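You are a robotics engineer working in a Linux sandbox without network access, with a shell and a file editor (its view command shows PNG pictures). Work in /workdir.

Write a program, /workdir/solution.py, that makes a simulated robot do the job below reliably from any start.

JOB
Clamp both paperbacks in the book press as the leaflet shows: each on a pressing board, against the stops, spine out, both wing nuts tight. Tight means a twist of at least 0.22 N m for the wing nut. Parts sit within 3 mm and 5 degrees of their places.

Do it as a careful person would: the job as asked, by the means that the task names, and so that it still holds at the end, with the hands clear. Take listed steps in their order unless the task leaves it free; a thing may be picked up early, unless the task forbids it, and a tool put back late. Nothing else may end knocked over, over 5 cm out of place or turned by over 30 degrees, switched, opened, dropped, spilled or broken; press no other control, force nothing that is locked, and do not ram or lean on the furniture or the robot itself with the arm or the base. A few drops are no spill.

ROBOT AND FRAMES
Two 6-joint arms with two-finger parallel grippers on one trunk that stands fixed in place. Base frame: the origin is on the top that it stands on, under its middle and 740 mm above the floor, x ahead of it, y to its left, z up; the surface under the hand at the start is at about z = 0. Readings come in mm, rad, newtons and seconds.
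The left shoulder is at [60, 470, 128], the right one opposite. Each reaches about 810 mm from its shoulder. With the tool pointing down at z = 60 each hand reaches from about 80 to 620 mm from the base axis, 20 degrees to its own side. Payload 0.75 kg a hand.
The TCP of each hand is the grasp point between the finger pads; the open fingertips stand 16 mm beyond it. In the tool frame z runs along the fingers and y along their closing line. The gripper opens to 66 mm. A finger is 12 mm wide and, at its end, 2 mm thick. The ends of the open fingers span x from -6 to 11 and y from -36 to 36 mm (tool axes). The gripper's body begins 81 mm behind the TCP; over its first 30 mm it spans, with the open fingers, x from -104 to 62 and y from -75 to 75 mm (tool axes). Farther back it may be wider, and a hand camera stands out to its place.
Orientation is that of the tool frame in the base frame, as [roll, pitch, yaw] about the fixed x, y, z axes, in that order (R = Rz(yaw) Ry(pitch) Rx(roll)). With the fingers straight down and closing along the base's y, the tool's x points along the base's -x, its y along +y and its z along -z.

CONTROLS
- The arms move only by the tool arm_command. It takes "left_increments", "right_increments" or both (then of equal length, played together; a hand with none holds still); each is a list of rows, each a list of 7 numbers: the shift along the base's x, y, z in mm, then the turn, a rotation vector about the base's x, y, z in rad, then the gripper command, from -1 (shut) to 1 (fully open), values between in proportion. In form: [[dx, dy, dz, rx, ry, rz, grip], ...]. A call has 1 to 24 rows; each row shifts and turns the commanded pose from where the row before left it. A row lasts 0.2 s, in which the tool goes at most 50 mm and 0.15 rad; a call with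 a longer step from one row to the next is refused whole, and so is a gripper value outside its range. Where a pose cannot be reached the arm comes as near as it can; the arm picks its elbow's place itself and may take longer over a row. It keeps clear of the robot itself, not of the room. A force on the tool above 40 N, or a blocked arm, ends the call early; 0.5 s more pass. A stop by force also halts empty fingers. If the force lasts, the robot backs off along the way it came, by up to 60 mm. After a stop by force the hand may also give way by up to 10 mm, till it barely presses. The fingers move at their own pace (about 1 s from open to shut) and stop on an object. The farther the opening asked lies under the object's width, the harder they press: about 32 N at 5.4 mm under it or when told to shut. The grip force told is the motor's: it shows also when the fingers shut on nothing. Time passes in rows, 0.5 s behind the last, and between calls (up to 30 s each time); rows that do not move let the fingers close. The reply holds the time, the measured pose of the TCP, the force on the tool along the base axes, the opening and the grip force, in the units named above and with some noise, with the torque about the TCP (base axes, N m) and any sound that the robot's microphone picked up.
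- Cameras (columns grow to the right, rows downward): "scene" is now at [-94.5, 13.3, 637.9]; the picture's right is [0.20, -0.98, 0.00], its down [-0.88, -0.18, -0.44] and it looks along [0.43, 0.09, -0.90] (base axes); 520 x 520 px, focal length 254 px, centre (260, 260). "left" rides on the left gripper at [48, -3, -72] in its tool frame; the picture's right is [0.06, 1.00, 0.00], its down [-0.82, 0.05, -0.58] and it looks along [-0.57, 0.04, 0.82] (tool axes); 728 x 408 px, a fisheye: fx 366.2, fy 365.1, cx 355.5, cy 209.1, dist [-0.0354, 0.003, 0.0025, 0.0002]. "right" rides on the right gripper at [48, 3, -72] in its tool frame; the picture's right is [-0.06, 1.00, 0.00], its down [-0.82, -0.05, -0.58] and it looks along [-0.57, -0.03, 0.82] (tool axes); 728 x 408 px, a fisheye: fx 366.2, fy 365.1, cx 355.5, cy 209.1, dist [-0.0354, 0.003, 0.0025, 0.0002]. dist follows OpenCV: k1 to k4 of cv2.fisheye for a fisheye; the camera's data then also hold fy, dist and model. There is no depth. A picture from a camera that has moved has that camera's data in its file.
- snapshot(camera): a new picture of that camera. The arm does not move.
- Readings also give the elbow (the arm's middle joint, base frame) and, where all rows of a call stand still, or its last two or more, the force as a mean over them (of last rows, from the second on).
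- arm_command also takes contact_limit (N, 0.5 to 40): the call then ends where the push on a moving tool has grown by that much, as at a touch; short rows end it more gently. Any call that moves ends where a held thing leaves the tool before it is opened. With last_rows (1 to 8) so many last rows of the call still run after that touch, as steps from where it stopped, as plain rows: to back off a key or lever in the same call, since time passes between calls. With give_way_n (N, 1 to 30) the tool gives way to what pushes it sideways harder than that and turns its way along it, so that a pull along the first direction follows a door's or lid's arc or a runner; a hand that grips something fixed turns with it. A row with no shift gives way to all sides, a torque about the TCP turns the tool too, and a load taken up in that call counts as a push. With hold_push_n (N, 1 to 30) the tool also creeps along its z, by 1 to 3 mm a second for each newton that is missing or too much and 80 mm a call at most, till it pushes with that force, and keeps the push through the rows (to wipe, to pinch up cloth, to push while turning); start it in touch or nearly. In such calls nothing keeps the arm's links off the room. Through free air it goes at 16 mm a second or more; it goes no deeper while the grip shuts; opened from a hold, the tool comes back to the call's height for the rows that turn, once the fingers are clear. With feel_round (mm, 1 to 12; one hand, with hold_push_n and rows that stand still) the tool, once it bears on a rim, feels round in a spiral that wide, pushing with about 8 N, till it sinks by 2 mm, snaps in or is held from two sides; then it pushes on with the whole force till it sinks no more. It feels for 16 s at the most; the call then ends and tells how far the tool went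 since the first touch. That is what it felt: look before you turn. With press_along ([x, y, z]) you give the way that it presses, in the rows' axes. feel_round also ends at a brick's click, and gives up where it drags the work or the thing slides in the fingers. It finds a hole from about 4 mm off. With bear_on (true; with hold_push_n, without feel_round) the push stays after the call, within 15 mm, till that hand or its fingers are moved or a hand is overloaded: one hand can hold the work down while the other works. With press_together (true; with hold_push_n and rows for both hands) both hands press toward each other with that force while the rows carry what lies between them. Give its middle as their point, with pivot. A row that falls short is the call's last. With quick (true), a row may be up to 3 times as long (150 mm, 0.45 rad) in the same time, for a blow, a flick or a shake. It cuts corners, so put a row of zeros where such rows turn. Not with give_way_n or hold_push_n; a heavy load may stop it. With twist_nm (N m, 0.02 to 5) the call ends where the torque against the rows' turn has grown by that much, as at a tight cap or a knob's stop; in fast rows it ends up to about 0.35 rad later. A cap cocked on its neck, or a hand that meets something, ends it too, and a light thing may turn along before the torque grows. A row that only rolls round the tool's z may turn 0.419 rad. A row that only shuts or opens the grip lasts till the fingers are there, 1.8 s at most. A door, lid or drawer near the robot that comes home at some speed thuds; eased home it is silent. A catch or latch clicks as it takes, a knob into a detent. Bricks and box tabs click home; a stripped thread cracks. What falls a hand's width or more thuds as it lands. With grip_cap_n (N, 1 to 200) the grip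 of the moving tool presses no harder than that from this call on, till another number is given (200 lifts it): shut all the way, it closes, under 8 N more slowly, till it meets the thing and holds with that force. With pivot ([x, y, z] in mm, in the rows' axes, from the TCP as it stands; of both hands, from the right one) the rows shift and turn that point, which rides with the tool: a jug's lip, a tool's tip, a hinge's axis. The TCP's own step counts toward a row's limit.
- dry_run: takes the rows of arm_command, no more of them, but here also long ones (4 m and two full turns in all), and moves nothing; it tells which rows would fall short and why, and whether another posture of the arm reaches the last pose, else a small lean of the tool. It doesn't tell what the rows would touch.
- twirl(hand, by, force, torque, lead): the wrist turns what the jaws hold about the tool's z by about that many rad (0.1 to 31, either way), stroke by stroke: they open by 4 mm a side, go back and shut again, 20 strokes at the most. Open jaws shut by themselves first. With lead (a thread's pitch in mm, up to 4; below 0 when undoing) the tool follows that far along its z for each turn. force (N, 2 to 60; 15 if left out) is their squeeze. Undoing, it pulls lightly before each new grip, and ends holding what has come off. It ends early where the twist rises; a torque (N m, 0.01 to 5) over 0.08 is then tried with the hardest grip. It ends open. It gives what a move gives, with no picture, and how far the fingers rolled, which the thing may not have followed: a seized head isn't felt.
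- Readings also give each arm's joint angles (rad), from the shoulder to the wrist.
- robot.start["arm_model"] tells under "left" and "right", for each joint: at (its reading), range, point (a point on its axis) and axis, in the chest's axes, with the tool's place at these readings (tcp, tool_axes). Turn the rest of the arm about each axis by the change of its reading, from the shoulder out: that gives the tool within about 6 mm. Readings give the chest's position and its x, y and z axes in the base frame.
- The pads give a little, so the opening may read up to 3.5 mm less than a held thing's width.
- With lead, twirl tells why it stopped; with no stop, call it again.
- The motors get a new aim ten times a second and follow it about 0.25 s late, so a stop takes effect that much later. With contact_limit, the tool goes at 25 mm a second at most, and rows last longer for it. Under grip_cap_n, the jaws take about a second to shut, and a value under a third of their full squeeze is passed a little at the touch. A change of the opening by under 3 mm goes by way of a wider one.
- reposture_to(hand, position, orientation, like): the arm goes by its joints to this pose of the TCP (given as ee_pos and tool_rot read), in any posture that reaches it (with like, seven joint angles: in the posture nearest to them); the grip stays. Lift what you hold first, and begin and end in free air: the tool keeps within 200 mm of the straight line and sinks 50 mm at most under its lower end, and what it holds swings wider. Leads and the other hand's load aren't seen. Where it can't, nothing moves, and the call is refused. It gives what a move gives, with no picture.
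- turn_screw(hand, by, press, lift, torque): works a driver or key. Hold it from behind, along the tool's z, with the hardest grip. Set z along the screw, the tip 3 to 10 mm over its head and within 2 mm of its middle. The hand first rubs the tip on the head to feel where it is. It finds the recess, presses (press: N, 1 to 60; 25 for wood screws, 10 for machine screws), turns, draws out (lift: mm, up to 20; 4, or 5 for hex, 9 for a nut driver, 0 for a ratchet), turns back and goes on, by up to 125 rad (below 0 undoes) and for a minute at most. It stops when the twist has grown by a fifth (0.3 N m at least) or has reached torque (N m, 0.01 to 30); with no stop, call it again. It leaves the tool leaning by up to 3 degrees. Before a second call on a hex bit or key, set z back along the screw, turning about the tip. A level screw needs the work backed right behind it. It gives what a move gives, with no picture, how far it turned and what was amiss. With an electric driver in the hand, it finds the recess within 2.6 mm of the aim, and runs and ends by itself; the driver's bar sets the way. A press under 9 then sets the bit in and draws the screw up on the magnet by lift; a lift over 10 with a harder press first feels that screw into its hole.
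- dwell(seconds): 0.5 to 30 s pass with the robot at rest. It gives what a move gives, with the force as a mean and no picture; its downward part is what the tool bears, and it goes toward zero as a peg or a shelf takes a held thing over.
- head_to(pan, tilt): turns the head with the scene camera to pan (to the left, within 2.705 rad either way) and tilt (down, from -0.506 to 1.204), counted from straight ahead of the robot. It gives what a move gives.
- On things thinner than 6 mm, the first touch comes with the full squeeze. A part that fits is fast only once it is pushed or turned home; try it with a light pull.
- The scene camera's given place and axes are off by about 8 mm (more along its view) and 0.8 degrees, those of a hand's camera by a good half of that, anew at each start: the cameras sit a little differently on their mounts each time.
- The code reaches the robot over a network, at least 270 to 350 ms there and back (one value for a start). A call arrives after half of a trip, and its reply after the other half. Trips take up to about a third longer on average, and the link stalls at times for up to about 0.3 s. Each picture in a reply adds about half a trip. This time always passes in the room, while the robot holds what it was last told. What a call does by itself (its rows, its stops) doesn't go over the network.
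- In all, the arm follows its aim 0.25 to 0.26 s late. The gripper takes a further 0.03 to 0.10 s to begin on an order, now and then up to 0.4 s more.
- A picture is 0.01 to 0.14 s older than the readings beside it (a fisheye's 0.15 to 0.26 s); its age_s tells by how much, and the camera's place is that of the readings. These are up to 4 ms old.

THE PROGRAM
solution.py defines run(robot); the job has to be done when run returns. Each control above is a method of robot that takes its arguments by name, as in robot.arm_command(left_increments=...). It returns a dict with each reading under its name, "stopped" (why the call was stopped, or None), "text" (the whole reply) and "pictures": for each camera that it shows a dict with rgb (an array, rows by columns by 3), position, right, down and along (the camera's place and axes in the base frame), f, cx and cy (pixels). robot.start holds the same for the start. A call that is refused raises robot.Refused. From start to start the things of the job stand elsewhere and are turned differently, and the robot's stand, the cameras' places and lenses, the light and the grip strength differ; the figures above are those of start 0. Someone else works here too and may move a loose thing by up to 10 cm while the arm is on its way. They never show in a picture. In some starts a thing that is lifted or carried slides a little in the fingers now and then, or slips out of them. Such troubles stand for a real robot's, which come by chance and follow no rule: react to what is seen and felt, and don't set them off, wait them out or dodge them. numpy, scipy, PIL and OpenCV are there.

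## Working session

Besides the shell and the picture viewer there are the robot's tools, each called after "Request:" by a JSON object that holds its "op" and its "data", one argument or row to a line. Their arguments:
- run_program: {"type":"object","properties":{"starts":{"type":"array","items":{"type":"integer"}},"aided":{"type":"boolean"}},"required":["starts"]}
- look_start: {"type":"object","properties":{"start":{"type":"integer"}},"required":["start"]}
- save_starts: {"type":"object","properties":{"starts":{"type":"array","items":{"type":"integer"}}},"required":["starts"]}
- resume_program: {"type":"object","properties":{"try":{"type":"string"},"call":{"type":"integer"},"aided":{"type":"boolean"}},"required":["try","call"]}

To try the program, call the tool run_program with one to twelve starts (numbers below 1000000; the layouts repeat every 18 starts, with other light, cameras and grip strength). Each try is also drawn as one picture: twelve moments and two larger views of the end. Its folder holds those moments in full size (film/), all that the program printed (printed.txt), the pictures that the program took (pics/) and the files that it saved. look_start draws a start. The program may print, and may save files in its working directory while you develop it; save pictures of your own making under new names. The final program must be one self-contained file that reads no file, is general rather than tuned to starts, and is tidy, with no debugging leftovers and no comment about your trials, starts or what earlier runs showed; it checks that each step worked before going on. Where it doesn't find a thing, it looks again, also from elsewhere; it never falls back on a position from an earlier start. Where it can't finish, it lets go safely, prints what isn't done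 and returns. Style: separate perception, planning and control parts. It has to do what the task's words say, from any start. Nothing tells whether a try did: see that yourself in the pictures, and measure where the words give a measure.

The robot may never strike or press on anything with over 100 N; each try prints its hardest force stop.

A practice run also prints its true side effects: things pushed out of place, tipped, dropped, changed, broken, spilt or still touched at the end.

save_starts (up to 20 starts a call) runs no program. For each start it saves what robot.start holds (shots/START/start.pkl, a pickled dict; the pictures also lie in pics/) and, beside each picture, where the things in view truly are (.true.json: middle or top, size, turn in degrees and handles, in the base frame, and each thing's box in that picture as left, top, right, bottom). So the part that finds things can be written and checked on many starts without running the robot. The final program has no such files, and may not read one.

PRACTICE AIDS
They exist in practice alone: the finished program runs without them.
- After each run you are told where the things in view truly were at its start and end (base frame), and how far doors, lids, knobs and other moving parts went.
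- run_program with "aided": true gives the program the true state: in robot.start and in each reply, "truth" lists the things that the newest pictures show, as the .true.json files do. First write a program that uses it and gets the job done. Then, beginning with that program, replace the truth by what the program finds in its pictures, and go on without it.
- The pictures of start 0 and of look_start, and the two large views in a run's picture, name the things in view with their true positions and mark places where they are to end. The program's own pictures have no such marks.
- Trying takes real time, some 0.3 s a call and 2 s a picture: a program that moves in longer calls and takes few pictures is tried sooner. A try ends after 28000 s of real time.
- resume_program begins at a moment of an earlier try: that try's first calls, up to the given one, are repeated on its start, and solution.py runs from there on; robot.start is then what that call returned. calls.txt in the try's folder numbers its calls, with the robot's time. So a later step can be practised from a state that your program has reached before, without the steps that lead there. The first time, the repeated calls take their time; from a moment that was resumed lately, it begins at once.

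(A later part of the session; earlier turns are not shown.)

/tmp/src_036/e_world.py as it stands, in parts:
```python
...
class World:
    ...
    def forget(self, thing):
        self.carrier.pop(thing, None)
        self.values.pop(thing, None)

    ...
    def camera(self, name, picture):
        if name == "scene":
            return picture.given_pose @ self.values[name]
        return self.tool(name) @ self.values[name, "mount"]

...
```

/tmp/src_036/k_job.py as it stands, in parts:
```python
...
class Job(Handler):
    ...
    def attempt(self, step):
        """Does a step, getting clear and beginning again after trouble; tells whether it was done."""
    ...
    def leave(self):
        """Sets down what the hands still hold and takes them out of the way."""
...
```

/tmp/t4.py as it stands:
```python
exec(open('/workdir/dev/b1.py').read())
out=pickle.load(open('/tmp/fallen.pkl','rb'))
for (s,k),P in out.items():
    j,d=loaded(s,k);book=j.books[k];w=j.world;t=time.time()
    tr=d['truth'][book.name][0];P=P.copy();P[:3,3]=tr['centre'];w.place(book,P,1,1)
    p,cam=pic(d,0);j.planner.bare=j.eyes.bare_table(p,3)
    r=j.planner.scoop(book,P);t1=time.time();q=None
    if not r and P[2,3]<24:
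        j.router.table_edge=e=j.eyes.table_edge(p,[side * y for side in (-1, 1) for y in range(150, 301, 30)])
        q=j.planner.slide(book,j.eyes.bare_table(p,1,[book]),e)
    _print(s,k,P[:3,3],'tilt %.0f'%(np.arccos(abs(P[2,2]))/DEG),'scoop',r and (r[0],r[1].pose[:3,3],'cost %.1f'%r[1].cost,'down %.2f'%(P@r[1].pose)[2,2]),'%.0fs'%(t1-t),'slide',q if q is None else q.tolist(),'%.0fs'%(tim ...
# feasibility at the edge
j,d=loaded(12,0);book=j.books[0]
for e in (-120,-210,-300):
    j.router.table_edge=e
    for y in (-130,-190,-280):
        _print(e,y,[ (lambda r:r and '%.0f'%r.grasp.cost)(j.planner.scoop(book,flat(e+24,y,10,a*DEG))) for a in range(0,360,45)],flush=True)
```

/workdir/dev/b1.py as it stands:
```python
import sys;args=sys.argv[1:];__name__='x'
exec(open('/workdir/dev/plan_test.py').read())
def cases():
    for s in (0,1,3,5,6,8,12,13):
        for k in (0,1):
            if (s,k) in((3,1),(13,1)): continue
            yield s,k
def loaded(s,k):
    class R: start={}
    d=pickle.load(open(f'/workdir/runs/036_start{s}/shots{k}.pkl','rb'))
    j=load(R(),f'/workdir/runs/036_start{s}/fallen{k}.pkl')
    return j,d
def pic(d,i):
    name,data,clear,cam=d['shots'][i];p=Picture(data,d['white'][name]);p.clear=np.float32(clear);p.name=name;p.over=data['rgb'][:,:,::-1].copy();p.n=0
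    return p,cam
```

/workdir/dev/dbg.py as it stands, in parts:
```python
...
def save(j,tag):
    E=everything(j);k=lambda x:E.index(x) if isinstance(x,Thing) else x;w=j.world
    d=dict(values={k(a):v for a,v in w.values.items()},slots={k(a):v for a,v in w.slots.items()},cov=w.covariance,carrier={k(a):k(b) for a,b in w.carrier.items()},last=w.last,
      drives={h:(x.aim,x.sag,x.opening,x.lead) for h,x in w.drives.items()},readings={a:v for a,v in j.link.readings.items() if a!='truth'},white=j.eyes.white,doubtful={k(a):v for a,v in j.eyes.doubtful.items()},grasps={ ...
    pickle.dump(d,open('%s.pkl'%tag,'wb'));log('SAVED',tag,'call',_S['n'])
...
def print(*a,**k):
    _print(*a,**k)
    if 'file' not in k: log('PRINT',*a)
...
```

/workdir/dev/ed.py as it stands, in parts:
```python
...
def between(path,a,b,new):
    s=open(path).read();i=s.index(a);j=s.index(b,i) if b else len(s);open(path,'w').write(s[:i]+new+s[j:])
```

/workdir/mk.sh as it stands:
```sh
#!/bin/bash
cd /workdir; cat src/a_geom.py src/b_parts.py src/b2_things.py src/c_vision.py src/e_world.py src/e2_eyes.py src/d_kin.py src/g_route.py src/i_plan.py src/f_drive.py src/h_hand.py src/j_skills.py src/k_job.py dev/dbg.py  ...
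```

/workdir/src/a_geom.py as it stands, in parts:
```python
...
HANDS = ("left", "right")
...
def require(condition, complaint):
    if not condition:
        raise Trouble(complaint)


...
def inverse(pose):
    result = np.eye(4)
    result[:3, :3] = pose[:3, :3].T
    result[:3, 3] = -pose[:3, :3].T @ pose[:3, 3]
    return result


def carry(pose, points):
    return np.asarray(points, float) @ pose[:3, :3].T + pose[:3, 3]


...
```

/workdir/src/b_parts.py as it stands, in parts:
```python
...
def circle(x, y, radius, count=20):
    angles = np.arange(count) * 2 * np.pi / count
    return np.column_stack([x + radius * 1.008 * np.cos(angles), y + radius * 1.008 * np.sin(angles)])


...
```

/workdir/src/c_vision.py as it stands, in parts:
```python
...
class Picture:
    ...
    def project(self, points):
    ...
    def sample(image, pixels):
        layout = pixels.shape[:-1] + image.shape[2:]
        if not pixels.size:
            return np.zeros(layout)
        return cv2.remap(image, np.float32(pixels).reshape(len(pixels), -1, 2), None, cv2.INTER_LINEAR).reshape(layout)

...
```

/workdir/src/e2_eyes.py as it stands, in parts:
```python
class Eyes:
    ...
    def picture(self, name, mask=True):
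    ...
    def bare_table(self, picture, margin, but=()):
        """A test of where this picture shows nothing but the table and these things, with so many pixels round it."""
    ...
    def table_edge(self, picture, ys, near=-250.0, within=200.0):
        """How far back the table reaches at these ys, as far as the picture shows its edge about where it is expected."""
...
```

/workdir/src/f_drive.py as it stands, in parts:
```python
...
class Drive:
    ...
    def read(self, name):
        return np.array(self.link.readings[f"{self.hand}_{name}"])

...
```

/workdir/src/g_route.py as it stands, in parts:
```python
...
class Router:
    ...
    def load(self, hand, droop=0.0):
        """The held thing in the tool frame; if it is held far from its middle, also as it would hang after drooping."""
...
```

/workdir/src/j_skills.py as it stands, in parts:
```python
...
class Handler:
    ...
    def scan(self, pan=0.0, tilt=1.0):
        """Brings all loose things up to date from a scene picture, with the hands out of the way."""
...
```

```bash
cd /workdir && cat > /tmp/t5.py <<'E'
exec(open('/workdir/dev/b1.py').read())
ims=[]
for s,k in ((1,1),(6,1),(12,0),(0,0)):
    j,d=loaded(s,k);p,cam=pic(d,0)
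    ys=[side * y for side in (-1, 1) for y in range(150, 301, 30)]
    xs=-250+np.arange(-200,200.);camera=inverse(j.world.camera('scene',p))
    strips=np.array([np.outer(xs,X)+y*Y for y in ys]);b=j.eyes.bare_table(p,0)(strips);first=b.argmax(1)
    beyond=p.sample(p.clear,p.project(carry(camera,strips[np.arange(len(ys)),first]-10*X)))
    _print(s,k,xs[first],beyond)
    im=p.over.copy();im[p.clear==0]//=2
    for st,bb in zip(strips,b):
        for q,x in zip(p.project(carry(camera,st))[::5],bb[::5]): cv2.circle(im,tuple(map(int,q)),1,(0,255,0) if x else (0,0,255),-1)
    ims.append(im)
cv2.imwrite('/tmp/v.png',np.vstack([np.hstack(ims[:2]),np.hstack(ims[2:])]))
E
python /tmp/t5.py 2>&1 | tail -20
```

```text
1 1 [-268. -268. -268. -269. -269. -269. -266. -266. -266. -265. -265. -265.] [0. 0. 0. 0. 0. 0. 0. 0. 0. 0. 0. 0.]
6 1 [-294. -294. -294. -294. -293. -293. -295. -295. -295. -295. -295. -295.] [0. 0. 0. 0. 0. 0. 0. 0. 0. 0. 0. 0.]
12 0 [-199. -207. -205. -208. -182. -210. -200. -190. -191. -185. -197. -183.] [0.  0.  0.  0.  1.  0.  0.  0.  0.  0.  0.  0.4]
0 0 [-122. -122. -220. -122. -121. -121. -149. -128. -126. -126. -126. -126.] [1. 1. 0. 1. 1. 1. 1. 1. 1. 1. 1. 1.]
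```

View /tmp/v.png

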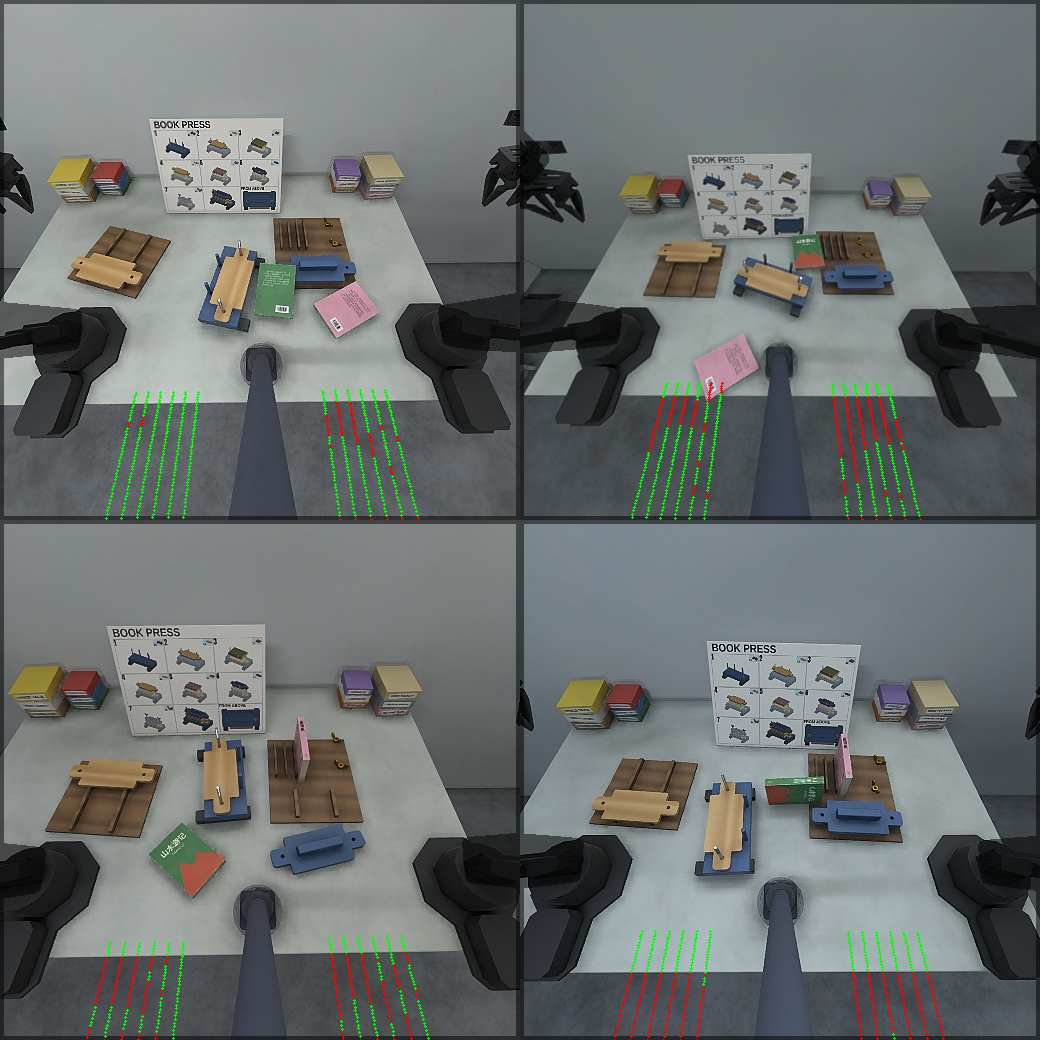

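```bash
cd /workdir && sed -n 1,135p src/c_vision.py
```

```text
# ============================================================================
# Perception: matching shapes with pictures
# ============================================================================

# A colour runs from pale to deep in log(red / green) and log(blue / green), against the table's,
# within a width; then come the middle and the width of its log(brightness).
COLOURS = {
    "blue": ((-0.20, 0.28), (-0.60, 0.55), 0.08, -0.7, 1.6),
    "green": ((-0.28, -0.27), (-0.42, -0.45), 0.13, -0.7, 1.6),
    "pink": ((0.24, 0.07), (0.42, 0.12), 0.075, -0.5, 1.6),
    "orange": ((0.60, -0.15), (0.78, -0.28), 0.08, -0.9, 1.2),
    "teal": ((-0.42, 0.05), (-0.58, 0.06), 0.06, -0.4, 1.2),
    "slate": ((0.01, 0.01), (0.02, 0.04), 0.06, -1.0, 0.3),
    "board": ((0.21, -0.34), (0.30, -0.50), 0.08, -0.1, 0.6),
    "wood": ((0.22, -0.19), (0.28, -0.26), 0.07, -0.9, 0.7),
    "brass": ((0.22, -0.9), (0.50, -1.9), 0.2, -0.9, 1.8),
    "finger": ((0.0, 0.0), (0.0, 0.1), 0.3, -2.2, 0.9),
    "table": ((0.01, -0.01), (-0.02, 0.04), 0.06, -0.1, 0.38),
}


def log_colours(rgb):
    red, green, blue = np.moveaxis(np.log(cv2.GaussianBlur(np.float32(rgb), (0, 0), 0.6) + 4), 2, 0)
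    return np.dstack([red - green, blue - green, green])


def table_colour(rgb):
    """The commonest bright and nearly grey colour."""
    colours = log_colours(rgb)[::3, ::3].reshape(-1, 3)
    colours = colours[np.abs(colours[:, :2]).max(1) < 0.25]
    return np.median(colours[colours[:, 2] >= np.percentile(colours[:, 2], 75)], axis=0)


class Picture:
    """A camera picture with its lens."""

    def __init__(self, data, white):
        self.data, self.image = data, np.float32(data["rgb"])
        self.colours = log_colours(data["rgb"]) - white
        self.focal = np.array([data["f"], data.get("fy", data["f"])])
        self.centre = np.array([data["cx"], data["cy"]])
        rows, columns = np.indices(self.image.shape[:2])
        self.clear = np.float32(np.hypot(columns - self.centre[0], rows - self.centre[1]) < 375)
        self.clear[:4] = self.clear[-4:] = self.clear[:, :4] = self.clear[:, -4:] = 0
        self.memory = {}

    @property
    def given_pose(self):
        u, _, vt = np.linalg.svd(np.column_stack([self.data[axis] for axis in ("right", "down", "along")]))
        return from_axes(*(u @ vt).T, self.data["position"])

    def stretch(self, angle):
        return np.polyval([*self.data["dist"][::-1], 1], angle ** 2)

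    def project(self, points):
        if "dist" in self.data:
            off = np.hypot(points[..., 0], points[..., 1]) + 1e-9
            angle = np.minimum(np.arctan2(off, points[..., 2]), 1.7)
            scale = angle * self.stretch(angle) / off
        else:
            scale = 1 / np.maximum(points[..., 2], 1)
        return points[..., :2] * scale[..., None] * self.focal + self.centre

    def ray(self, pixel):
        plane = (pixel - self.centre) / self.focal
        off = np.linalg.norm(plane)
        angle = np.arctan(off)
        for _ in range(8 if "dist" in self.data else 0):
            angle = off / self.stretch(angle)
        return np.append(np.sin(angle) * unit(plane), np.cos(angle))

    @staticmethod
    def sample(image, pixels):
        layout = pixels.shape[:-1] + image.shape[2:]
        if not pixels.size:
            return np.zeros(layout)
        return cv2.remap(image, np.float32(pixels).reshape(len(pixels), -1, 2), None, cv2.INTER_LINEAR).reshape(layout)

    def cover(self, points):
        """Leaves out what lies behind the convex body with these corners."""
        pairs = np.array(list(itertools.combinations(points, 2)))
        between = np.linspace(pairs[:, 0], pairs[:, 1], 5).reshape(-1, 3)
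        outline = cv2.convexHull(np.int32(np.round(self.project(between))))
        cv2.fillConvexPoly(self.clear, outline, 0)
        cv2.polylines(self.clear, [outline], True, 0, 9)

    def tint(self, colour):
        """How well each pixel has this colour, or one of these, from 0 to 1."""
        if isinstance(colour, tuple):
            return np.max([self.tint(one) for one in colour], axis=0)
        if colour not in self.memory:
            pale, deep, width, brightness, latitude = COLOURS[colour]
            off, run = self.colours[..., :2] - pale, np.subtract(deep, pale)
            off -= np.clip(off @ run / (run @ run), 0, 1)[..., None] * run
            distance = (off ** 2).sum(2) / width ** 2 + ((self.colours[..., 2] - brightness) / latitude) ** 2
            self.memory[colour] = np.float32(1 / (1 + (distance / 1.6) ** 3))
        return self.memory[colour]

    def slopes(self, colour, blur):
        """The colour's gradient at a scale, 1 on a clean border, and whether the pixel counts."""
        if (colour, blur) not in self.memory:
            weight, smooth = (cv2.GaussianBlur(layer, (0, 0), blur) for layer in (self.clear, self.tint(colour) * self.clear))
            down, across = np.gradient(smooth / np.maximum(weight, 0.02))
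            layers = np.dstack([2.5 * blur * across, 2.5 * blur * down, np.ones_like(down)])
            self.memory[colour, blur] = np.float32(layers * self.clear[..., None])
        return self.memory[colour, blur]


def screened(points, eye, boxes, slack):
    """Which points lie behind one of the boxes, as seen from the eye."""
    way = eye - points
    way = np.where(np.abs(way) < 1e-9, 1e-9, way)[:, None]
    a, b = (boxes[:, 0] + slack - points[:, None]) / way, (boxes[:, 1] - slack - points[:, None]) / way
    enter, leave = np.minimum(a, b).max(2), np.maximum(a, b).min(2)
    return ((enter < leave) & (leave > 0) & (enter < 1)).any(1)


class Sighting:
    """The edges that a shape shows at a pose in the camera's frame, and how they move with it."""

    def __init__(self, picture, shape, pose, screens=(), outline_only=False):
        self.picture, self.shape, self.pose = picture, shape, pose
        eye, edges = inverse(pose)[:3, 3], shape.edges
        view = unit(eye - edges[:, :3])
        one, other = (edges[:, 6:9] * view).sum(1), (edges[:, 9:12] * view).sum(1)
        outline = one * other < 0
        keep = np.where(edges[:, 12] > 0, outline, np.maximum(one, other) > 0.05)
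        outline &= edges[:, 13] > 0
        keep &= outline | (not outline_only)
        keep[keep] = ~screened(edges[keep, :3], eye, shape.boxes, 0.4)
        for screen, place in screens:
            there = inverse(place)
            keep[keep] = ~screened(carry(there @ pose, edges[keep, :3]), there[:3, 3], screen.boxes, 0.2)
        edges, self.outline = edges[keep], outline[keep]
        nudges = [shift(0, 0, 0)] + [from_twist(step) for step in np.diag([1e-2] * 3 + [1e-4] * 3)]
```

```bash
cd /workdir && sed -n 135,375p src/c_vision.py; cat dev/ed.py
```

```text
        nudges = [shift(0, 0, 0)] + [from_twist(step) for step in np.diag([1e-2] * 3 + [1e-4] * 3)]
        self.pixels, *moved = picture.project(np.array([carry(pose @ nudge, edges[:, :3]) for nudge in nudges]))
        self.motion = np.stack(moved - self.pixels, axis=2) / ([1e-2] * 3 + [1e-4] * 3)
        self.along = unit((self.motion[..., :3] * edges[:, None, 3:6]).sum(2))
        outward = (self.motion[..., :3] * (edges[:, None, 6:9] + edges[:, None, 9:12])).sum(2)
        self.normals = self.along[:, ::-1] * (1, -1)
        self.normals *= np.where((self.normals * outward).sum(1) < 0, -1, 1)[:, None]
        self.rates = (self.motion * self.normals[..., None]).sum(1)
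        self.clear = picture.sample(picture.clear, self.pixels) > 0.9

    def span(self, root):
        """By how many pixels the edges move under twists with this root of their covariance."""
        return np.sqrt(((self.rates @ root) ** 2).sum(1).mean())

    def contrast(self, twists, blur):
        """For each twist, the evidence that the colour ends at the outline."""
        chosen = np.flatnonzero(self.outline)[::self.outline.sum() // 110 + 1]
        moves = (np.float32(twists) @ np.float32(self.motion[chosen].reshape(-1, 6).T)).reshape(len(twists), -1, 2)
        slopes = self.picture.sample(self.picture.slopes(self.shape.colour, blur), moves + np.float32(self.pixels[chosen]))
        weights = np.column_stack([-self.normals[chosen], np.full(len(chosen), -0.1)])
        return slopes.reshape(len(twists), -1) @ np.float32(weights.ravel()) / max(len(chosen), 1)

    def steepness(self, places):
        """How fast the picture changes across each edge sample, at places half a pixel apart."""
        lines = self.pixels[:, None] + np.r_[places[0] - 0.5, places, places[-1] + 0.5][:, None] * self.normals[:, None]
        profile = sum(self.picture.sample(self.picture.image, lines + side * self.along[:, None]) for side in (-1.5, 0, 1.5)) / 3
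        return np.linalg.norm(profile[:, 2:] - profile[:, :-2], axis=2), self.picture.sample(self.picture.clear, lines[:, 1:-1]) > 0.9

    def offsets(self, reach):
        """For each edge sample, how far off the likeliest edge lies in the picture, and its strength."""
        places = np.arange(-2 * reach - 0.5, 2 * reach + 0.6, 0.5)
        steep, clear = self.steepness(places)
        before, here, after, places = steep[:, :-2], steep[:, 1:-1], steep[:, 2:], places[1:-1]
        peaks = (here >= before) & (here > after) & clear[:, 1:-1]
        merit = peaks * here / (here + 25) * np.exp(-0.5 * (places / reach) ** 2)
        best = np.arange(len(merit)), merit.argmax(1)
        bend = np.minimum(before[best] - 2 * here[best] + after[best], -1e-6)
        offsets = places[best[1]] + 0.5 * np.clip(0.5 * (before[best] - after[best]) / bend, -1, 1)
        return offsets, np.clip((here[best] - 3) / 12, 0, 1) * (merit[best] > 0) * self.clear


def anneal(merit, span, count):
    """The best of random draws from a unit normal that close in till they move the picture by about a pixel."""
    generator, best, scale = np.random.default_rng(0), np.zeros((1, 6)), 1.0
    while True:
        draws = np.vstack([best, best[generator.integers(len(best), size=count)] + scale * generator.normal(size=(count, 6))])
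        merits = merit(draws, span * scale) - 0.003 * (draws ** 2).sum(1)
        best = draws[np.argsort(-merits)[:max(4, count // 100)]]
        if span * scale < 2.5:
            return merits.max(), best[0]
        scale /= 2


def search(picture, shape, pose, covariance, screens=(), count=2400):
    """The pose within the covariance whose outline follows the shape's colour best."""
    sighting, root = Sighting(picture, shape, pose, screens, True), np.linalg.cholesky(covariance)
    if len(sighting.pixels) < 6:
        return -1.0, pose
    size = np.abs(np.linalg.det(np.cov(sighting.pixels.T))) ** 0.25

    def merit(draws, span):
        return sighting.contrast(draws @ root.T, 2 ** int(np.log2(np.clip(min(span, size) / 2.5, 1, 16))))

    best, draw = anneal(merit, sighting.span(root), count)
    return best * min(len(sighting.pixels) / 60, 1), pose @ from_twist(root @ draw)


def align(picture, shape, pose, covariance, screens=()):
    """The pose a few pixels off at which the most edges of any colour lie under the shape's."""
    sighting, root = Sighting(picture, shape, pose, screens), np.linalg.cholesky(covariance)
    if sighting.clear.sum() < 6:
        return pose
    root = root * min(1, 6 / sighting.span(root))
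    steep, clear = sighting.steepness(np.arange(-20, 20.1, 0.5))
    edges = np.float32(np.where(clear, steep / (steep + 10), 0.3)[sighting.clear])
    rates = np.float32(sighting.rates[sighting.clear] @ root)

    def merit(draws, span):
        columns = np.clip(np.float32(2 * draws) @ rates.T + 40.5, 0, 80).astype(int)
        return cv2.blur(edges, (2 * int(span / 2) + 1, 1))[np.arange(len(edges)), columns].mean(1)

    return pose @ from_twist(root @ anneal(merit, sighting.span(root), 1200)[1])


class Fit:
    """A shape's pose refined on the picture's edges, with what the picture says about it."""

    def __init__(self, picture, shape, pose, expected, covariance, screens=(), reaches=(4, 3, 2, 2, 1.5, 1.5, 1.2)):
        stiffness = np.linalg.inv(covariance)
        for reach in reaches:
            sighting = Sighting(picture, shape, pose, screens)
            offsets, strength = sighting.offsets(reach)
            pull, step = stiffness @ to_twist(inverse(pose) @ expected), np.zeros(6)
            strength = strength * 2.5 * min(1, 80 / max(strength.sum(), 1))
            for _ in range(4):
                misses = offsets - sighting.rates @ step
                weights = strength / (1 + (2 * misses / reach) ** 2) ** 2
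                self.information = sighting.rates.T @ (sighting.rates * weights[:, None])
                step = np.linalg.solve(self.information + stiffness, sighting.rates.T @ (weights * offsets) + pull)
            pose = pose @ from_twist(step)
        self.pose, self.gradient = pose, sighting.rates.T @ (weights * (offsets - sighting.rates @ step))
        self.surprise = to_twist(inverse(pose) @ expected) @ stiffness @ to_twist(inverse(pose) @ expected)
        self.count = int(sighting.clear.sum())
        border = sighting.outline & sighting.clear
        telling, hits = border if shape.glossy else sighting.clear, (np.abs(misses) < 1) & (strength > 0.2 * strength.max(initial=1e-6))
        self.share, self.contrast = hits[telling].sum() / max(telling.sum(), 1), 0.0
        if shape.colour and border.any():
            inside, outside = (picture.sample(picture.tint(shape.colour), sighting.pixels[border] + side * sighting.normals[border])
                               for side in (-1.8, 1.8))
            self.contrast = float((inside - outside).mean())
        self.merit, self.support = self.share * self.contrast * min(self.count, 90), self.count * (self.share - 0.5)
        self.good = self.count >= 20 and self.share > 0.55 and self.contrast > (0.04 if self.support > 25 else 0.12)


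def match(picture, shape, expected, covariance, screens=()):
    """Finds a shape about its expected pose in the camera's frame."""
    _, pose = search(picture, shape, expected, covariance, screens)
    _, pose = search(picture, shape, pose, covariance / 16, screens, 800)
    starts = [pose, align(picture, shape, pose, covariance, screens), align(picture, shape, expected, covariance, screens)]
    fits = [Fit(picture, shape, start, expected, covariance, screens) for start in starts]
    return max(fits, key=lambda fit: (fit.good, fit.support - fit.surprise))


def blobs(picture, camera, shape, height, most):
    """Places at a height over the table where the picture has much of a shape's colour."""
    size = np.sort(np.ptp(shape.bounds, axis=0))[1] * picture.focal[0] / (camera[2, 3] * 1.3)
    density = cv2.GaussianBlur(picture.tint(shape.colour) * picture.clear, (0, 0), max(1.5, size / 3))
    window = np.ones((2 * int(size / 2) + 5,) * 2)
    peaks = np.argwhere((density == cv2.dilate(density, window)) & (density > 0.06))
    places = []
    for row, column in peaks[np.argsort(-density[tuple(peaks.T)])]:
        ray = camera[:3, :3] @ picture.ray(np.array([column, row]))
        place = camera[:3, 3] + ray * (height - camera[2, 3]) / min(ray[2], -1e-3)
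        if -60 < place[0] < 760 and abs(place[1]) < 680 and np.hypot(*place[:2]) > 50:
            places.append(place)
    return places[:most]


def discover(picture, camera, shape, rests, screens=(), askew=1.0, most=8, sketch=None):
    """Fits of a shape that lies anywhere in view, about so many degrees off one of these resting poses, the best first.

    A sketch is a part of the shape that is easier to find by its colours.
    """
    middle, trials = shape.bounds.mean(0), []
    size = np.linalg.norm(np.ptp(shape.bounds, axis=0))
    for rest in rests:
        centre = carry(rest, middle)
        doubt = spread((size / 10, size / 10, 3 + askew), (askew, askew, 7), inverse(rest) @ shift(centre))
        for place, yaw in itertools.product(blobs(picture, camera, shape, centre[2], most), np.arange(0, 360, 20) * DEG):
            pose = inverse(camera) @ shift(place) @ turn(yaw * Z) @ shift(-centre) @ rest
            trials.append((*search(picture, sketch or shape, pose, doubt, screens, 250), doubt))
    fits, tried = [], []
    for _, pose, doubt in sorted(trials, key=lambda trial: -trial[0]):
        gaps = [separation(pose, other) for other in tried]
        if len(tried) < 12 and all(distance > size / 8 or angle > 0.5 for distance, angle in gaps):
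            tried.append(pose)
            if sketch:
                pose, doubt = match(picture, sketch, pose, doubt / 2, screens).pose, doubt / 8
            fits.append(match(picture, shape, pose, doubt / 2, screens))
    return sorted(fits, key=lambda fit: -fit.merit)


def discover_fallen(picture, camera, book, rests, screens, askew):
    """Clear fits of a book near one of these poses, the best first; where it lies rather flat, it is sought by its cover."""
    fits = []
    for sketch in (None, book.cover):
        chosen = [rest for rest in rests if (rest[2, 2] > 0.5) == bool(sketch)]
        fits += discover(picture, camera, book.shape, chosen, screens, askew, 2, sketch)
    return sorted((fit for fit in fits if fit.support > 30), key=lambda fit: -fit.support * max(fit.contrast, 0) ** 0.5)


def title_first(picture, pose):
    """A book's pose in the camera's frame, turned over if the title on its spine isn't at the -x end."""
    spine = np.array([[(end * x, -BOOK_WIDTH / 2, z) for x in range(8, 53, 2) for z in (-2, 0, 2)] for end in (-1, 1)])
    busy = picture.sample(np.float32(picture.colours[..., 2]), picture.project(carry(pose, spine))).std(1)
    return pose if busy[0] > busy[1] else pose @ turn(np.pi * Y)


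def spine_first(picture, book, pose):
    """Of the four poses in the camera's frame at which a book looks alike in outline, the one that its print agrees with."""
    _, y, z = book.shape.bounds[1]
    marks = [((55 * end, 20 * side, z * face), face * Z, end < 0 or (face < 0 and side > 0))
             for end, side, face in itertools.product((-1, 1), repeat=3)]
    marks += [((x, side * y, 0), side * Y, (side < 0) * (0.5 if x < 0 else 1)) for x in (-40, -20, 20, 40) for side in (-1, 1)]
    points, normals, tints = (np.array(column, float) for column in zip(*marks))
    patches = points[:, None] + np.cross(normals[:, None], list(itertools.product((-4, 0, 4), repeat=3)))

    def misfit(pose):
        pixels = picture.project(carry(pose, patches))
        facing = np.clip((unit(inverse(pose)[:3, 3] - points) * normals).sum(1) - 0.1, 0, 0.3)
        seen = picture.sample(picture.tint(book.shape.colour), pixels).mean(1)
        return (facing * picture.sample(picture.clear, pixels).min(1)) @ (seen - tints) ** 2

    return min((pose @ turn(np.pi * axis) for axis in (0 * Z, X, Y, Z)), key=misfit)


def rack_under(green, pink):
    """The pose of the parts holder if the books at these poses stand in it, else None."""
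    across = (pink - green)[:3, 3]
    normals = [np.sign(book[:3, 2] @ across) * book[:3, 2] for book in (green, pink)]
    if abs(np.linalg.norm(across) - 55) > 12 or max(angle_between(normal, across) for normal in normals) > 0.35:
        return None
    frame = flat(*(green + pink)[:2, 3] / 2, 0, np.arctan2(*np.sum(normals, axis=0)[1::-1]))
    return frame @ shift(*-np.mean(list(RACK_SLOTS.values()), axis=0), 0)


def find_leaflet(picture, camera):
    """The pose of a sheet with three rows of three dark drawings, or None."""
    brightness = np.float32(picture.colours[..., 2])
    darkness = cv2.morphologyEx(brightness, cv2.MORPH_BLACKHAT, np.ones((25, 25)))
    ink = cv2.GaussianBlur(np.clip(darkness / 0.4, 0, 1), (0, 0), 1.5)
    places = np.array(list(itertools.product(range(300, 800, 8), range(-500, 500, 8), [0])))
    marks = np.vstack([leaflet_marks(0, 0), leaflet_marks(-52, -22), leaflet_marks(52, -22)])
    best, found = 0.62, None
    for yaw in np.arange(-150, -29, 5) * DEG:
        points = carry(inverse(camera), places[:, None] + carry(turn(yaw * Z), marks))
        seen = picture.sample(ink, picture.project(points))
        merit = seen[:, :9].mean(1) - seen[:, 9:].mean(1)
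        if merit.max() > best:
            best, found = merit.max(), flat(*places[merit.argmax()], yaw)
    return found


def clutter_shape(picture, camera, bare, leaflet):
    """The wall, which meets the table in a dark line, and whatever stands before it beside the leaflet, in the base frame."""
    shape, depths = Shape(), np.arange(520, 801, 10)
    strips = [y for y in range(-690, 700, 30) if leaflet is None or abs(y - leaflet[1, 3]) > 280]
    points = np.array([np.outer(depths, X) + y * Y for y in strips])
    lines = cv2.morphologyEx(np.float32(picture.colours[..., 2]), cv2.MORPH_BLACKHAT, np.ones((9, 1)))
    darkness = (bare(points) * picture.sample(lines, picture.project(carry(inverse(camera), points)))).sum(0)
    wall = depths[(darkness * (depths > 660)).argmax()] - 20
    shape.solid((wall, -700, 0), (wall + 40, 700, 500))
    for y, free in zip(strips, bare(points) & (depths < wall)):
        shape.solid((depths[free].max(initial=510) + 5, y - 15, 0), (wall + 40, y + 15, 105))
    return shape


def sub(path,*pairs):
    s=open(path).read()
    for a,b in zip(pairs[::2],pairs[1::2]):
        assert s.count(a)==1,(path,a,s.count(a));s=s.replace(a,b)
    open(path,'w').write(s)
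def between(path,a,b,new):
    s=open(path).read();i=s.index(a);j=s.index(b,i) if b else len(s);open(path,'w').write(s[:i]+new+s[j:])
```

```bash
cd /workdir && python - <<'E'
import sys;sys.path.insert(0,'dev')
from ed import *
between('src/e2_eyes.py','    def table_edge(',None,'''    def table_edge(self, picture, ys, near=-130.0, within=100.0):
        """The x at which the table ends behind, as the picture shows it at these ys and about where it is expected."""
        xs, camera = near + np.arange(-within, within), inverse(self.world.camera(picture.name, picture))
        pixels = picture.project(carry(camera, np.array([np.outer(xs, X) + y * Y for y in ys])))
        brightness, clear = (picture.sample(np.float32(layer), pixels) for layer in (picture.colours[..., 2], picture.clear))
        steps = np.abs(((brightness[:, 6:] - brightness[:, :-6]) * clear[:, 6:] * clear[:, :-6]).mean(0))
        require(steps.max() > 0.08, "the table's edge isn't to be seen")
        return xs[3 + steps.argmax()]


''')
E
./mk.sh; cat > /tmp/t5.py <<'E'
exec(open('/workdir/dev/b1.py').read())
for s,k in cases():
    j,d=loaded(s,k);p,cam=pic(d,0)
    _print(s,k,[j.eyes.table_edge(p,[side * y for side in ss for y in range(150, 301, 30)]) for ss in ((1,),(-1,),(-1,1))])
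E
python /tmp/t5.py 2>&1 | tail -20; timeout 500 python /tmp/t4.py 2>&1 | tail -30
```

```text
0 0 [np.float64(-125.0), np.float64(-121.0), np.float64(-124.0)]
0 1 [np.float64(-125.0), np.float64(-121.0), np.float64(-124.0)]
1 0 [np.float64(-76.0), np.float64(-75.0), np.float64(-75.0)]
1 1 [np.float64(-76.0), np.float64(-75.0), np.float64(-75.0)]
3 0 [np.float64(-81.0), np.float64(-84.0), np.float64(-82.0)]
5 0 [np.float64(-76.0), np.float64(-75.0), np.float64(-76.0)]
5 1 [np.float64(-76.0), np.float64(-74.0), np.float64(-76.0)]
6 0 [np.float64(-81.0), np.float64(-80.0), np.float64(-81.0)]
6 1 [np.float64(-82.0), np.float64(-80.0), np.float64(-81.0)]
8 0 [np.float64(-74.0), np.float64(-75.0), np.float64(-75.0)]
8 1 [np.float64(-74.0), np.float64(-75.0), np.float64(-75.0)]
12 0 [np.float64(-76.0), np.float64(-80.0), np.float64(-78.0)]
12 1 [np.float64(-77.0), np.float64(-81.0), np.float64(-79.0)]
13 0 [np.float64(-74.0), np.float64(-73.0), np.float64(-74.0)]
0 0 [264. -38.  58.] tilt 90 scoop ('right', array([  1.5, -48.8,   0. ]), 'cost 1.1', 'down -0.95') 0s slide None 0s
0 1 [126. -73.  74.] tilt 90 scoop ('right', array([70., -0.,  0.]), 'cost 5.0', 'down -1.00') 0s slide None 0s
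1 0 [198. -43.  34.] tilt 16 scoop ('right', array([ -0.8, -44.3,  -5.1]), 'cost 3.5', 'down -0.68') 0s slide None 0s
1 1 [ 147. -240.   13.] tilt 4 scoop None 0s slide [[27.0, -250.0, 0.0], [-51.0, -250.0, 0.0]] 0s
3 0 [ 367. -117.   86.] tilt 59 scoop ('right', array([ 53.3, -48.5,   0. ]), 'cost 2.2', 'down -0.85') 0s slide None 0s
5 0 [191. 153.  53.] tilt 90 scoop ('left', array([  0. , -48.5,   0. ]), 'cost 0.0', 'down -1.00') 0s slide None 0s
5 1 [ 392. -165.   39.] tilt 0 scoop None 0s slide None 0s
6 0 [ 383. -105.   15.] tilt 6 scoop None 0s slide None 0s
6 1 [ -3. 145.   9.] tilt 0 scoop None 0s slide [[-3.0, 160.0, 0.0], [-57.0, 160.0, 0.0]] 0s
8 0 [369. -46.  50.] tilt 14 scoop ('right', array([ 65.8, -38.6,   5.1]), 'cost 10.7', 'down -0.46') 0s slide None 0s
8 1 [ 198. -270.   31.] tilt 27 scoop ('right', array([-53.3, -45.5,   5.2]), 'cost 4.6', 'down -0.88') 0s slide None 0s
12 0 [118. 165.  10.] tilt 1 scoop None 0s slide [[-2.0, 160.0, 0.0], [-54.0, 160.0, 0.0]] 0s
12 1 [ 233. -168.   66.] tilt 89 scoop ('right', array([  0. , -48.5,   0. ]), 'cost 0.0', 'down -1.00') 0s slide None 0s
13 0 [321.  54.  53.] tilt 90 scoop ('left', array([ -1.5, -48.8,   0. ]), 'cost 1.1', 'down -0.93') 0s slide None 0s
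-120 -130 ['7', '7', '10', '7', '7', '5', '2', '4']
-120 -190 ['7', '6', '10', '10', '7', '5', '2', '4']
-120 -280 ['7', '9', '12', '7', '7', '4', '2', '4']
-210 -130 ['7', '9', '10', '11', '9', '9', '4', '4']
-210 -190 ['9', '7', '10', None, '9', '7', '4', '4']
-210 -280 ['7', '11', None, None, '7', '5', '2', '4']
-300 -130 ['6', '7', '14', None, '10', '7', '6', '2']
-300 -190 ['10', '10', '12', None, '10', '10', '4', '2']
-300 -280 [None, None, None, None, None, None, None, None]
```

```bash
cd /workdir && grep -H "SAVED fallen" runs/036_start*/log.txt | sed 's/runs\///' ; cat > /tmp/x.py <<'E'
import glob
def run(robot):
    _S['step']=1;_S['record']=False
    def off(p):
        d=pickle.load(open(p,'rb'))['readings'];return sum(np.abs(np.subtract(d[h+'_joint angles'],robot.start[h+'_joint angles'])).sum() for h in HANDS)+abs(d['time_s']-robot.start['time_s'])/100
    path=min(glob.glob('/workdir/runs/036_start*/fallen?.pkl'),key=off);print(path,off(path))
    j=load(robot,path);book=j.books[int(path[-5])]
    try:
        j.world.forget(book);j.scan()
        print('done',j.attempt(functools.partial(j.seat_book,book,59)));save(j,'end');j.leave()
    except Exception: print(traceback.format_exc()[-1200:])
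E
./mk.sh /tmp/x.py
```

```text
036_start0/log.txt:[ 96] SAVED fallen0 call 96
036_start0/log.txt:[149] SAVED fallen1 call 149
036_start1/log.txt:[ 94] SAVED fallen0 call 94
036_start1/log.txt:[121] SAVED fallen1 call 121
036_start12/log.txt:[116] SAVED fallen0 call 116
036_start12/log.txt:[149] SAVED fallen1 call 149
036_start13/log.txt:[ 95] SAVED fallen0 call 95
036_start13/log.txt:[113] SAVED fallen1 call 113
036_start3/log.txt:[102] SAVED fallen0 call 102
036_start3/log.txt:[119] SAVED fallen1 call 119
036_start5/log.txt:[121] SAVED fallen0 call 121
036_start5/log.txt:[153] SAVED fallen1 call 153
036_start6/log.txt:[110] SAVED fallen0 call 110
036_start6/log.txt:[163] SAVED fallen1 call 163
036_start8/log.txt:[101] SAVED fallen0 call 101
036_start8/log.txt:[131] SAVED fallen1 call 131
```

Request:
{"op": "resume_program", "data": {
  "try": "036_start12",
  "call": 116,
  "aided": true
}}

```text
start 12: the program ran to its end; ended at 650 s after 127 calls; force stops 0; side effects: none; picture: runs/041_start12/film.png
truly, at the start (base frame, mm): press base middle [326.0, 95.0, 67.0], turned -175.0 degrees; pressing board middle [232.0, 408.0, 27.0], turned -94.0 degrees; green paperback middle [401.0, -68.0, 61.0], turned -90.0 degrees; pressing board middle [349.0, 399.0, 27.0], turned -94.0 degrees; pink paperback middle [402.0, -123.0, 61.0], turned -90.0 degrees; press platen middle [137.0, -147.0, 21.0], turned -77.0 degrees; wing nut middle [379.0, -242.0, 20.0], turned -114.0 degrees; wing nut middle [479.0, -245.0, 20.0], turned -146.0 degrees; press parts holder middle [347.0, -153.0, 15.0], turned -90.0 degrees; book press leaflet middle [608.0, 183.0, 133.0], turned -89.0 degrees; board rest middle [290.0, 403.0, 11.0], turned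 -94.0 degrees
truly, at the end (base frame, mm): press base middle [326.0, 95.0, 67.0], turned -175.0 degrees; pressing board middle [327.0, 96.0, 55.0], turned -174.0 degrees; green paperback middle [327.0, 101.0, 69.0], turned 95.0 degrees; pressing board middle [349.0, 399.0, 27.0], turned -94.0 degrees; pink paperback middle [401.0, -123.0, 61.0], turned -90.0 degrees; press platen middle [137.0, -147.0, 21.0], turned -77.0 degrees; wing nut middle [379.0, -243.0, 20.0], turned -114.0 degrees; wing nut middle [479.0, -245.0, 20.0], turned -146.0 degrees; board rest middle [290.0, 403.0, 11.0], turned -94.0 degrees
/workdir/runs/036_start12/fallen0.pkl 0.06599999999999967
done True
```

```bash
cd /workdir && grep -v " see " runs/041_start12/log.txt | cut -c1-220 | head -70
```

```text
[  0] PRINT /workdir/runs/036_start12/fallen0.pkl 0.06599999999999967
[  0] left joint diff [-6.  2. -2.  2.  2. -5.]
[  0] right joint diff [ 3.  0.  0. -4. -1.  5.]
[118] SCAN [('press', [326, 91, 67], -175), ('press', [351, 396, 28], -95), ('pink ', [401, -128, 58], 180), ('plate', [132, -150, 22], -78), ('wing ', [376, -248, 16], -114), ('parts', [343, -157, 15], -90), ('leafl', [
[118] STEP 2 seat_book t 287.6 cpu 10
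[118] SAVED step2 call 118
[120] SCAN [('press', [326, 91, 67], -175), ('press', [351, 396, 28], -95), ('pink ', [401, -129, 58], 180), ('plate', [132, -150, 22], -78), ('wing ', [376, -249, 15], -114), ('parts', [343, -157, 15], -90), ('leafl', [
[125] EXAMINE [113.1 164.4  30. ] [('green', [108, 147, 8], -123, '-0.00 1.00')]
[125] PLAN green paperback places 0 0.0s None
[129] SCAN [('press', [326, 91, 67], -175), ('press', [351, 396, 28], -95), ('pink ', [401, -129, 57], 180), ('plate', [133, -150, 22], -78), ('wing ', [377, -249, 14], -114), ('parts', [343, -157, 15], -90), ('leafl', [
[129] PLAN green paperback places 218 0.1s None
[129] SCOOP [105.9 146.5   8.1] None
[131] SCAN [('press', [327, 92, 66], -175), ('press', [350, 396, 27], -94), ('pink ', [404, -127, 57], -180), ('plate', [136, -150, 22], -77), ('wing ', [381, -248, 15], -113), ('parts', [346, -156, 15], -90), ('leafl', 
[131] SCOOP [-52.  160.    7.7] ('left', array([   0. ,  -47.4,    2.6, -110. ,   -0. ,   -0. ]), 'cost 1.4')
[131] SLIDE [[-13.66807934118242, 160.0, 0.0], [-52.0, 160.0, 0.0]]
[142] INSPECT green paperback True [278.5 -88.8   8.2  -0.6   0.1  51.5]
[142] DRAG [-69.5   8.3  -0. ] [ 41.6 154.4   7.6] edge -91.0
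[150] INSPECT green paperback True [329.5 -98.7   9.2   0.5  -0.1  51. ]
[150] DRAG [-55.3   5.6  -0. ] [ -9.4 159.1   8.1] edge -91.0
[158] INSPECT green paperback True [ 384.4 -107.1    9.8    0.3   -0.1   50.3]
[158] DRAG [-57.6   0.9  -0. ] [-64.4 162.    8.3] edge -91.0
[158] SCOOP [-64.4 162.    8.3] ('left', array([   0.8,  -44.3,    5.1,   14.3, -141.8,  -73.8]), 'cost 3.5')
[169] hold left at [-98.2 185.4 103.2]  F [  2.8   0.9 -11.1] T [ 0.05  0.48 -0.17] gap 19.8 33.0
[173] SCAN [('press', [328, 91, 67], -175), ('press', [351, 395, 27], -94), ('pink ', [406, -129, 58], -180), ('plate', [137, -152, 22], -77), ('wing ', [383, -250, 15], -113), ('parts', [348, -158, 15], -90), ('leafl', 
[173] PLAN green paperback places 4368 1.6s ('left', 'grasp', [], 'via', array([ 10. , 120. ,  52.5, -90. ,  -0. ,  -0. ]))
[176] hold left at [ 12.5 119.6 145.3]  F [0.5 0.1 2.3] T [ 0.17 -0.12 -0.13] gap 19.8 32.7
[183] EXAMINE [  9.5 119.9  52.5] []
[186] EXAMINE [  9.5 119.9  52.5] [('green', [0, 121, 44], 0, '-0.01 -0.00')]
[186] PLAN green paperback places 0 0.0s ('left', 'grasp', [10], 'final', array([ 326.9,  104.5,   98.7,   -2.2,   55.5, -165.8]))
[197] hold left at [  0.3 125.2 122.3]  F [ -0.6   0.7 -12.4] T [-0.37  0.02 -0.05] gap 19.6 32.7
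[201] hold left at [316.5 191.2 204.5]  F [ 0.7 -0.4  5.1] T [ 0.19  0.13 -0.35] gap 19.6 33.1
[201]    in press green paperback [  3.9 -68.3 178.8 -36.7   0.3  -0.8] 
[203] hold left at [326.1 157.8 161.1]  F [2.4 1.2 5. ] T [ 0.13  0.14 -0.3 ] gap 19.6 32.9
[203]    in press green paperback [  1.1 -33.  135.3 -37.4  -0.4  -1.8] 
[208] hold left at [326.7 138.7 130. ]  F [ -1.8   0.9 -12.6] T [ 0.11 -0.22  0.36] gap 19.6 33.2
[208]    in press green paperback [  1.2 -13.7 103.9 -37.7  -0.3   0.2] 
[220] INSPECT green paperback True [ -2.  -20.4  69.1   0.5  -0.    0.5]
[220] PUSH 0 2.0 [ -2.  -14.9   0.5]
[222] INSPECT green paperback True [ -2.  -21.2  69.5   0.4   0.    0.4]
[229] INSPECT green paperback True [-2.5 -6.4 69.2  0.4 -0.1 -0.2]
[229] PUSHED 0 True [-2.5 -0.9 -0.2]
[229] PUSH -1.0 0.0 [-2.5 -0.9 -0.2]
[231] INSPECT green paperback True [-2.1 -5.9 69.1  0.5  0.3  0.1]
[241] INSPECT green paperback True [-1.6 -5.7 69.1  0.   0.5  0.3]
[241] PUSHED -1.0 True [-1.6 -0.2  0.3]
[241] SEATED [-1.6 -0.2  0.3]
[241] PRINT done True
[241] SAVED end call 241
[241] STEP 3 park t 640.5 cpu 105
[241] SAVED step3 call 241
```

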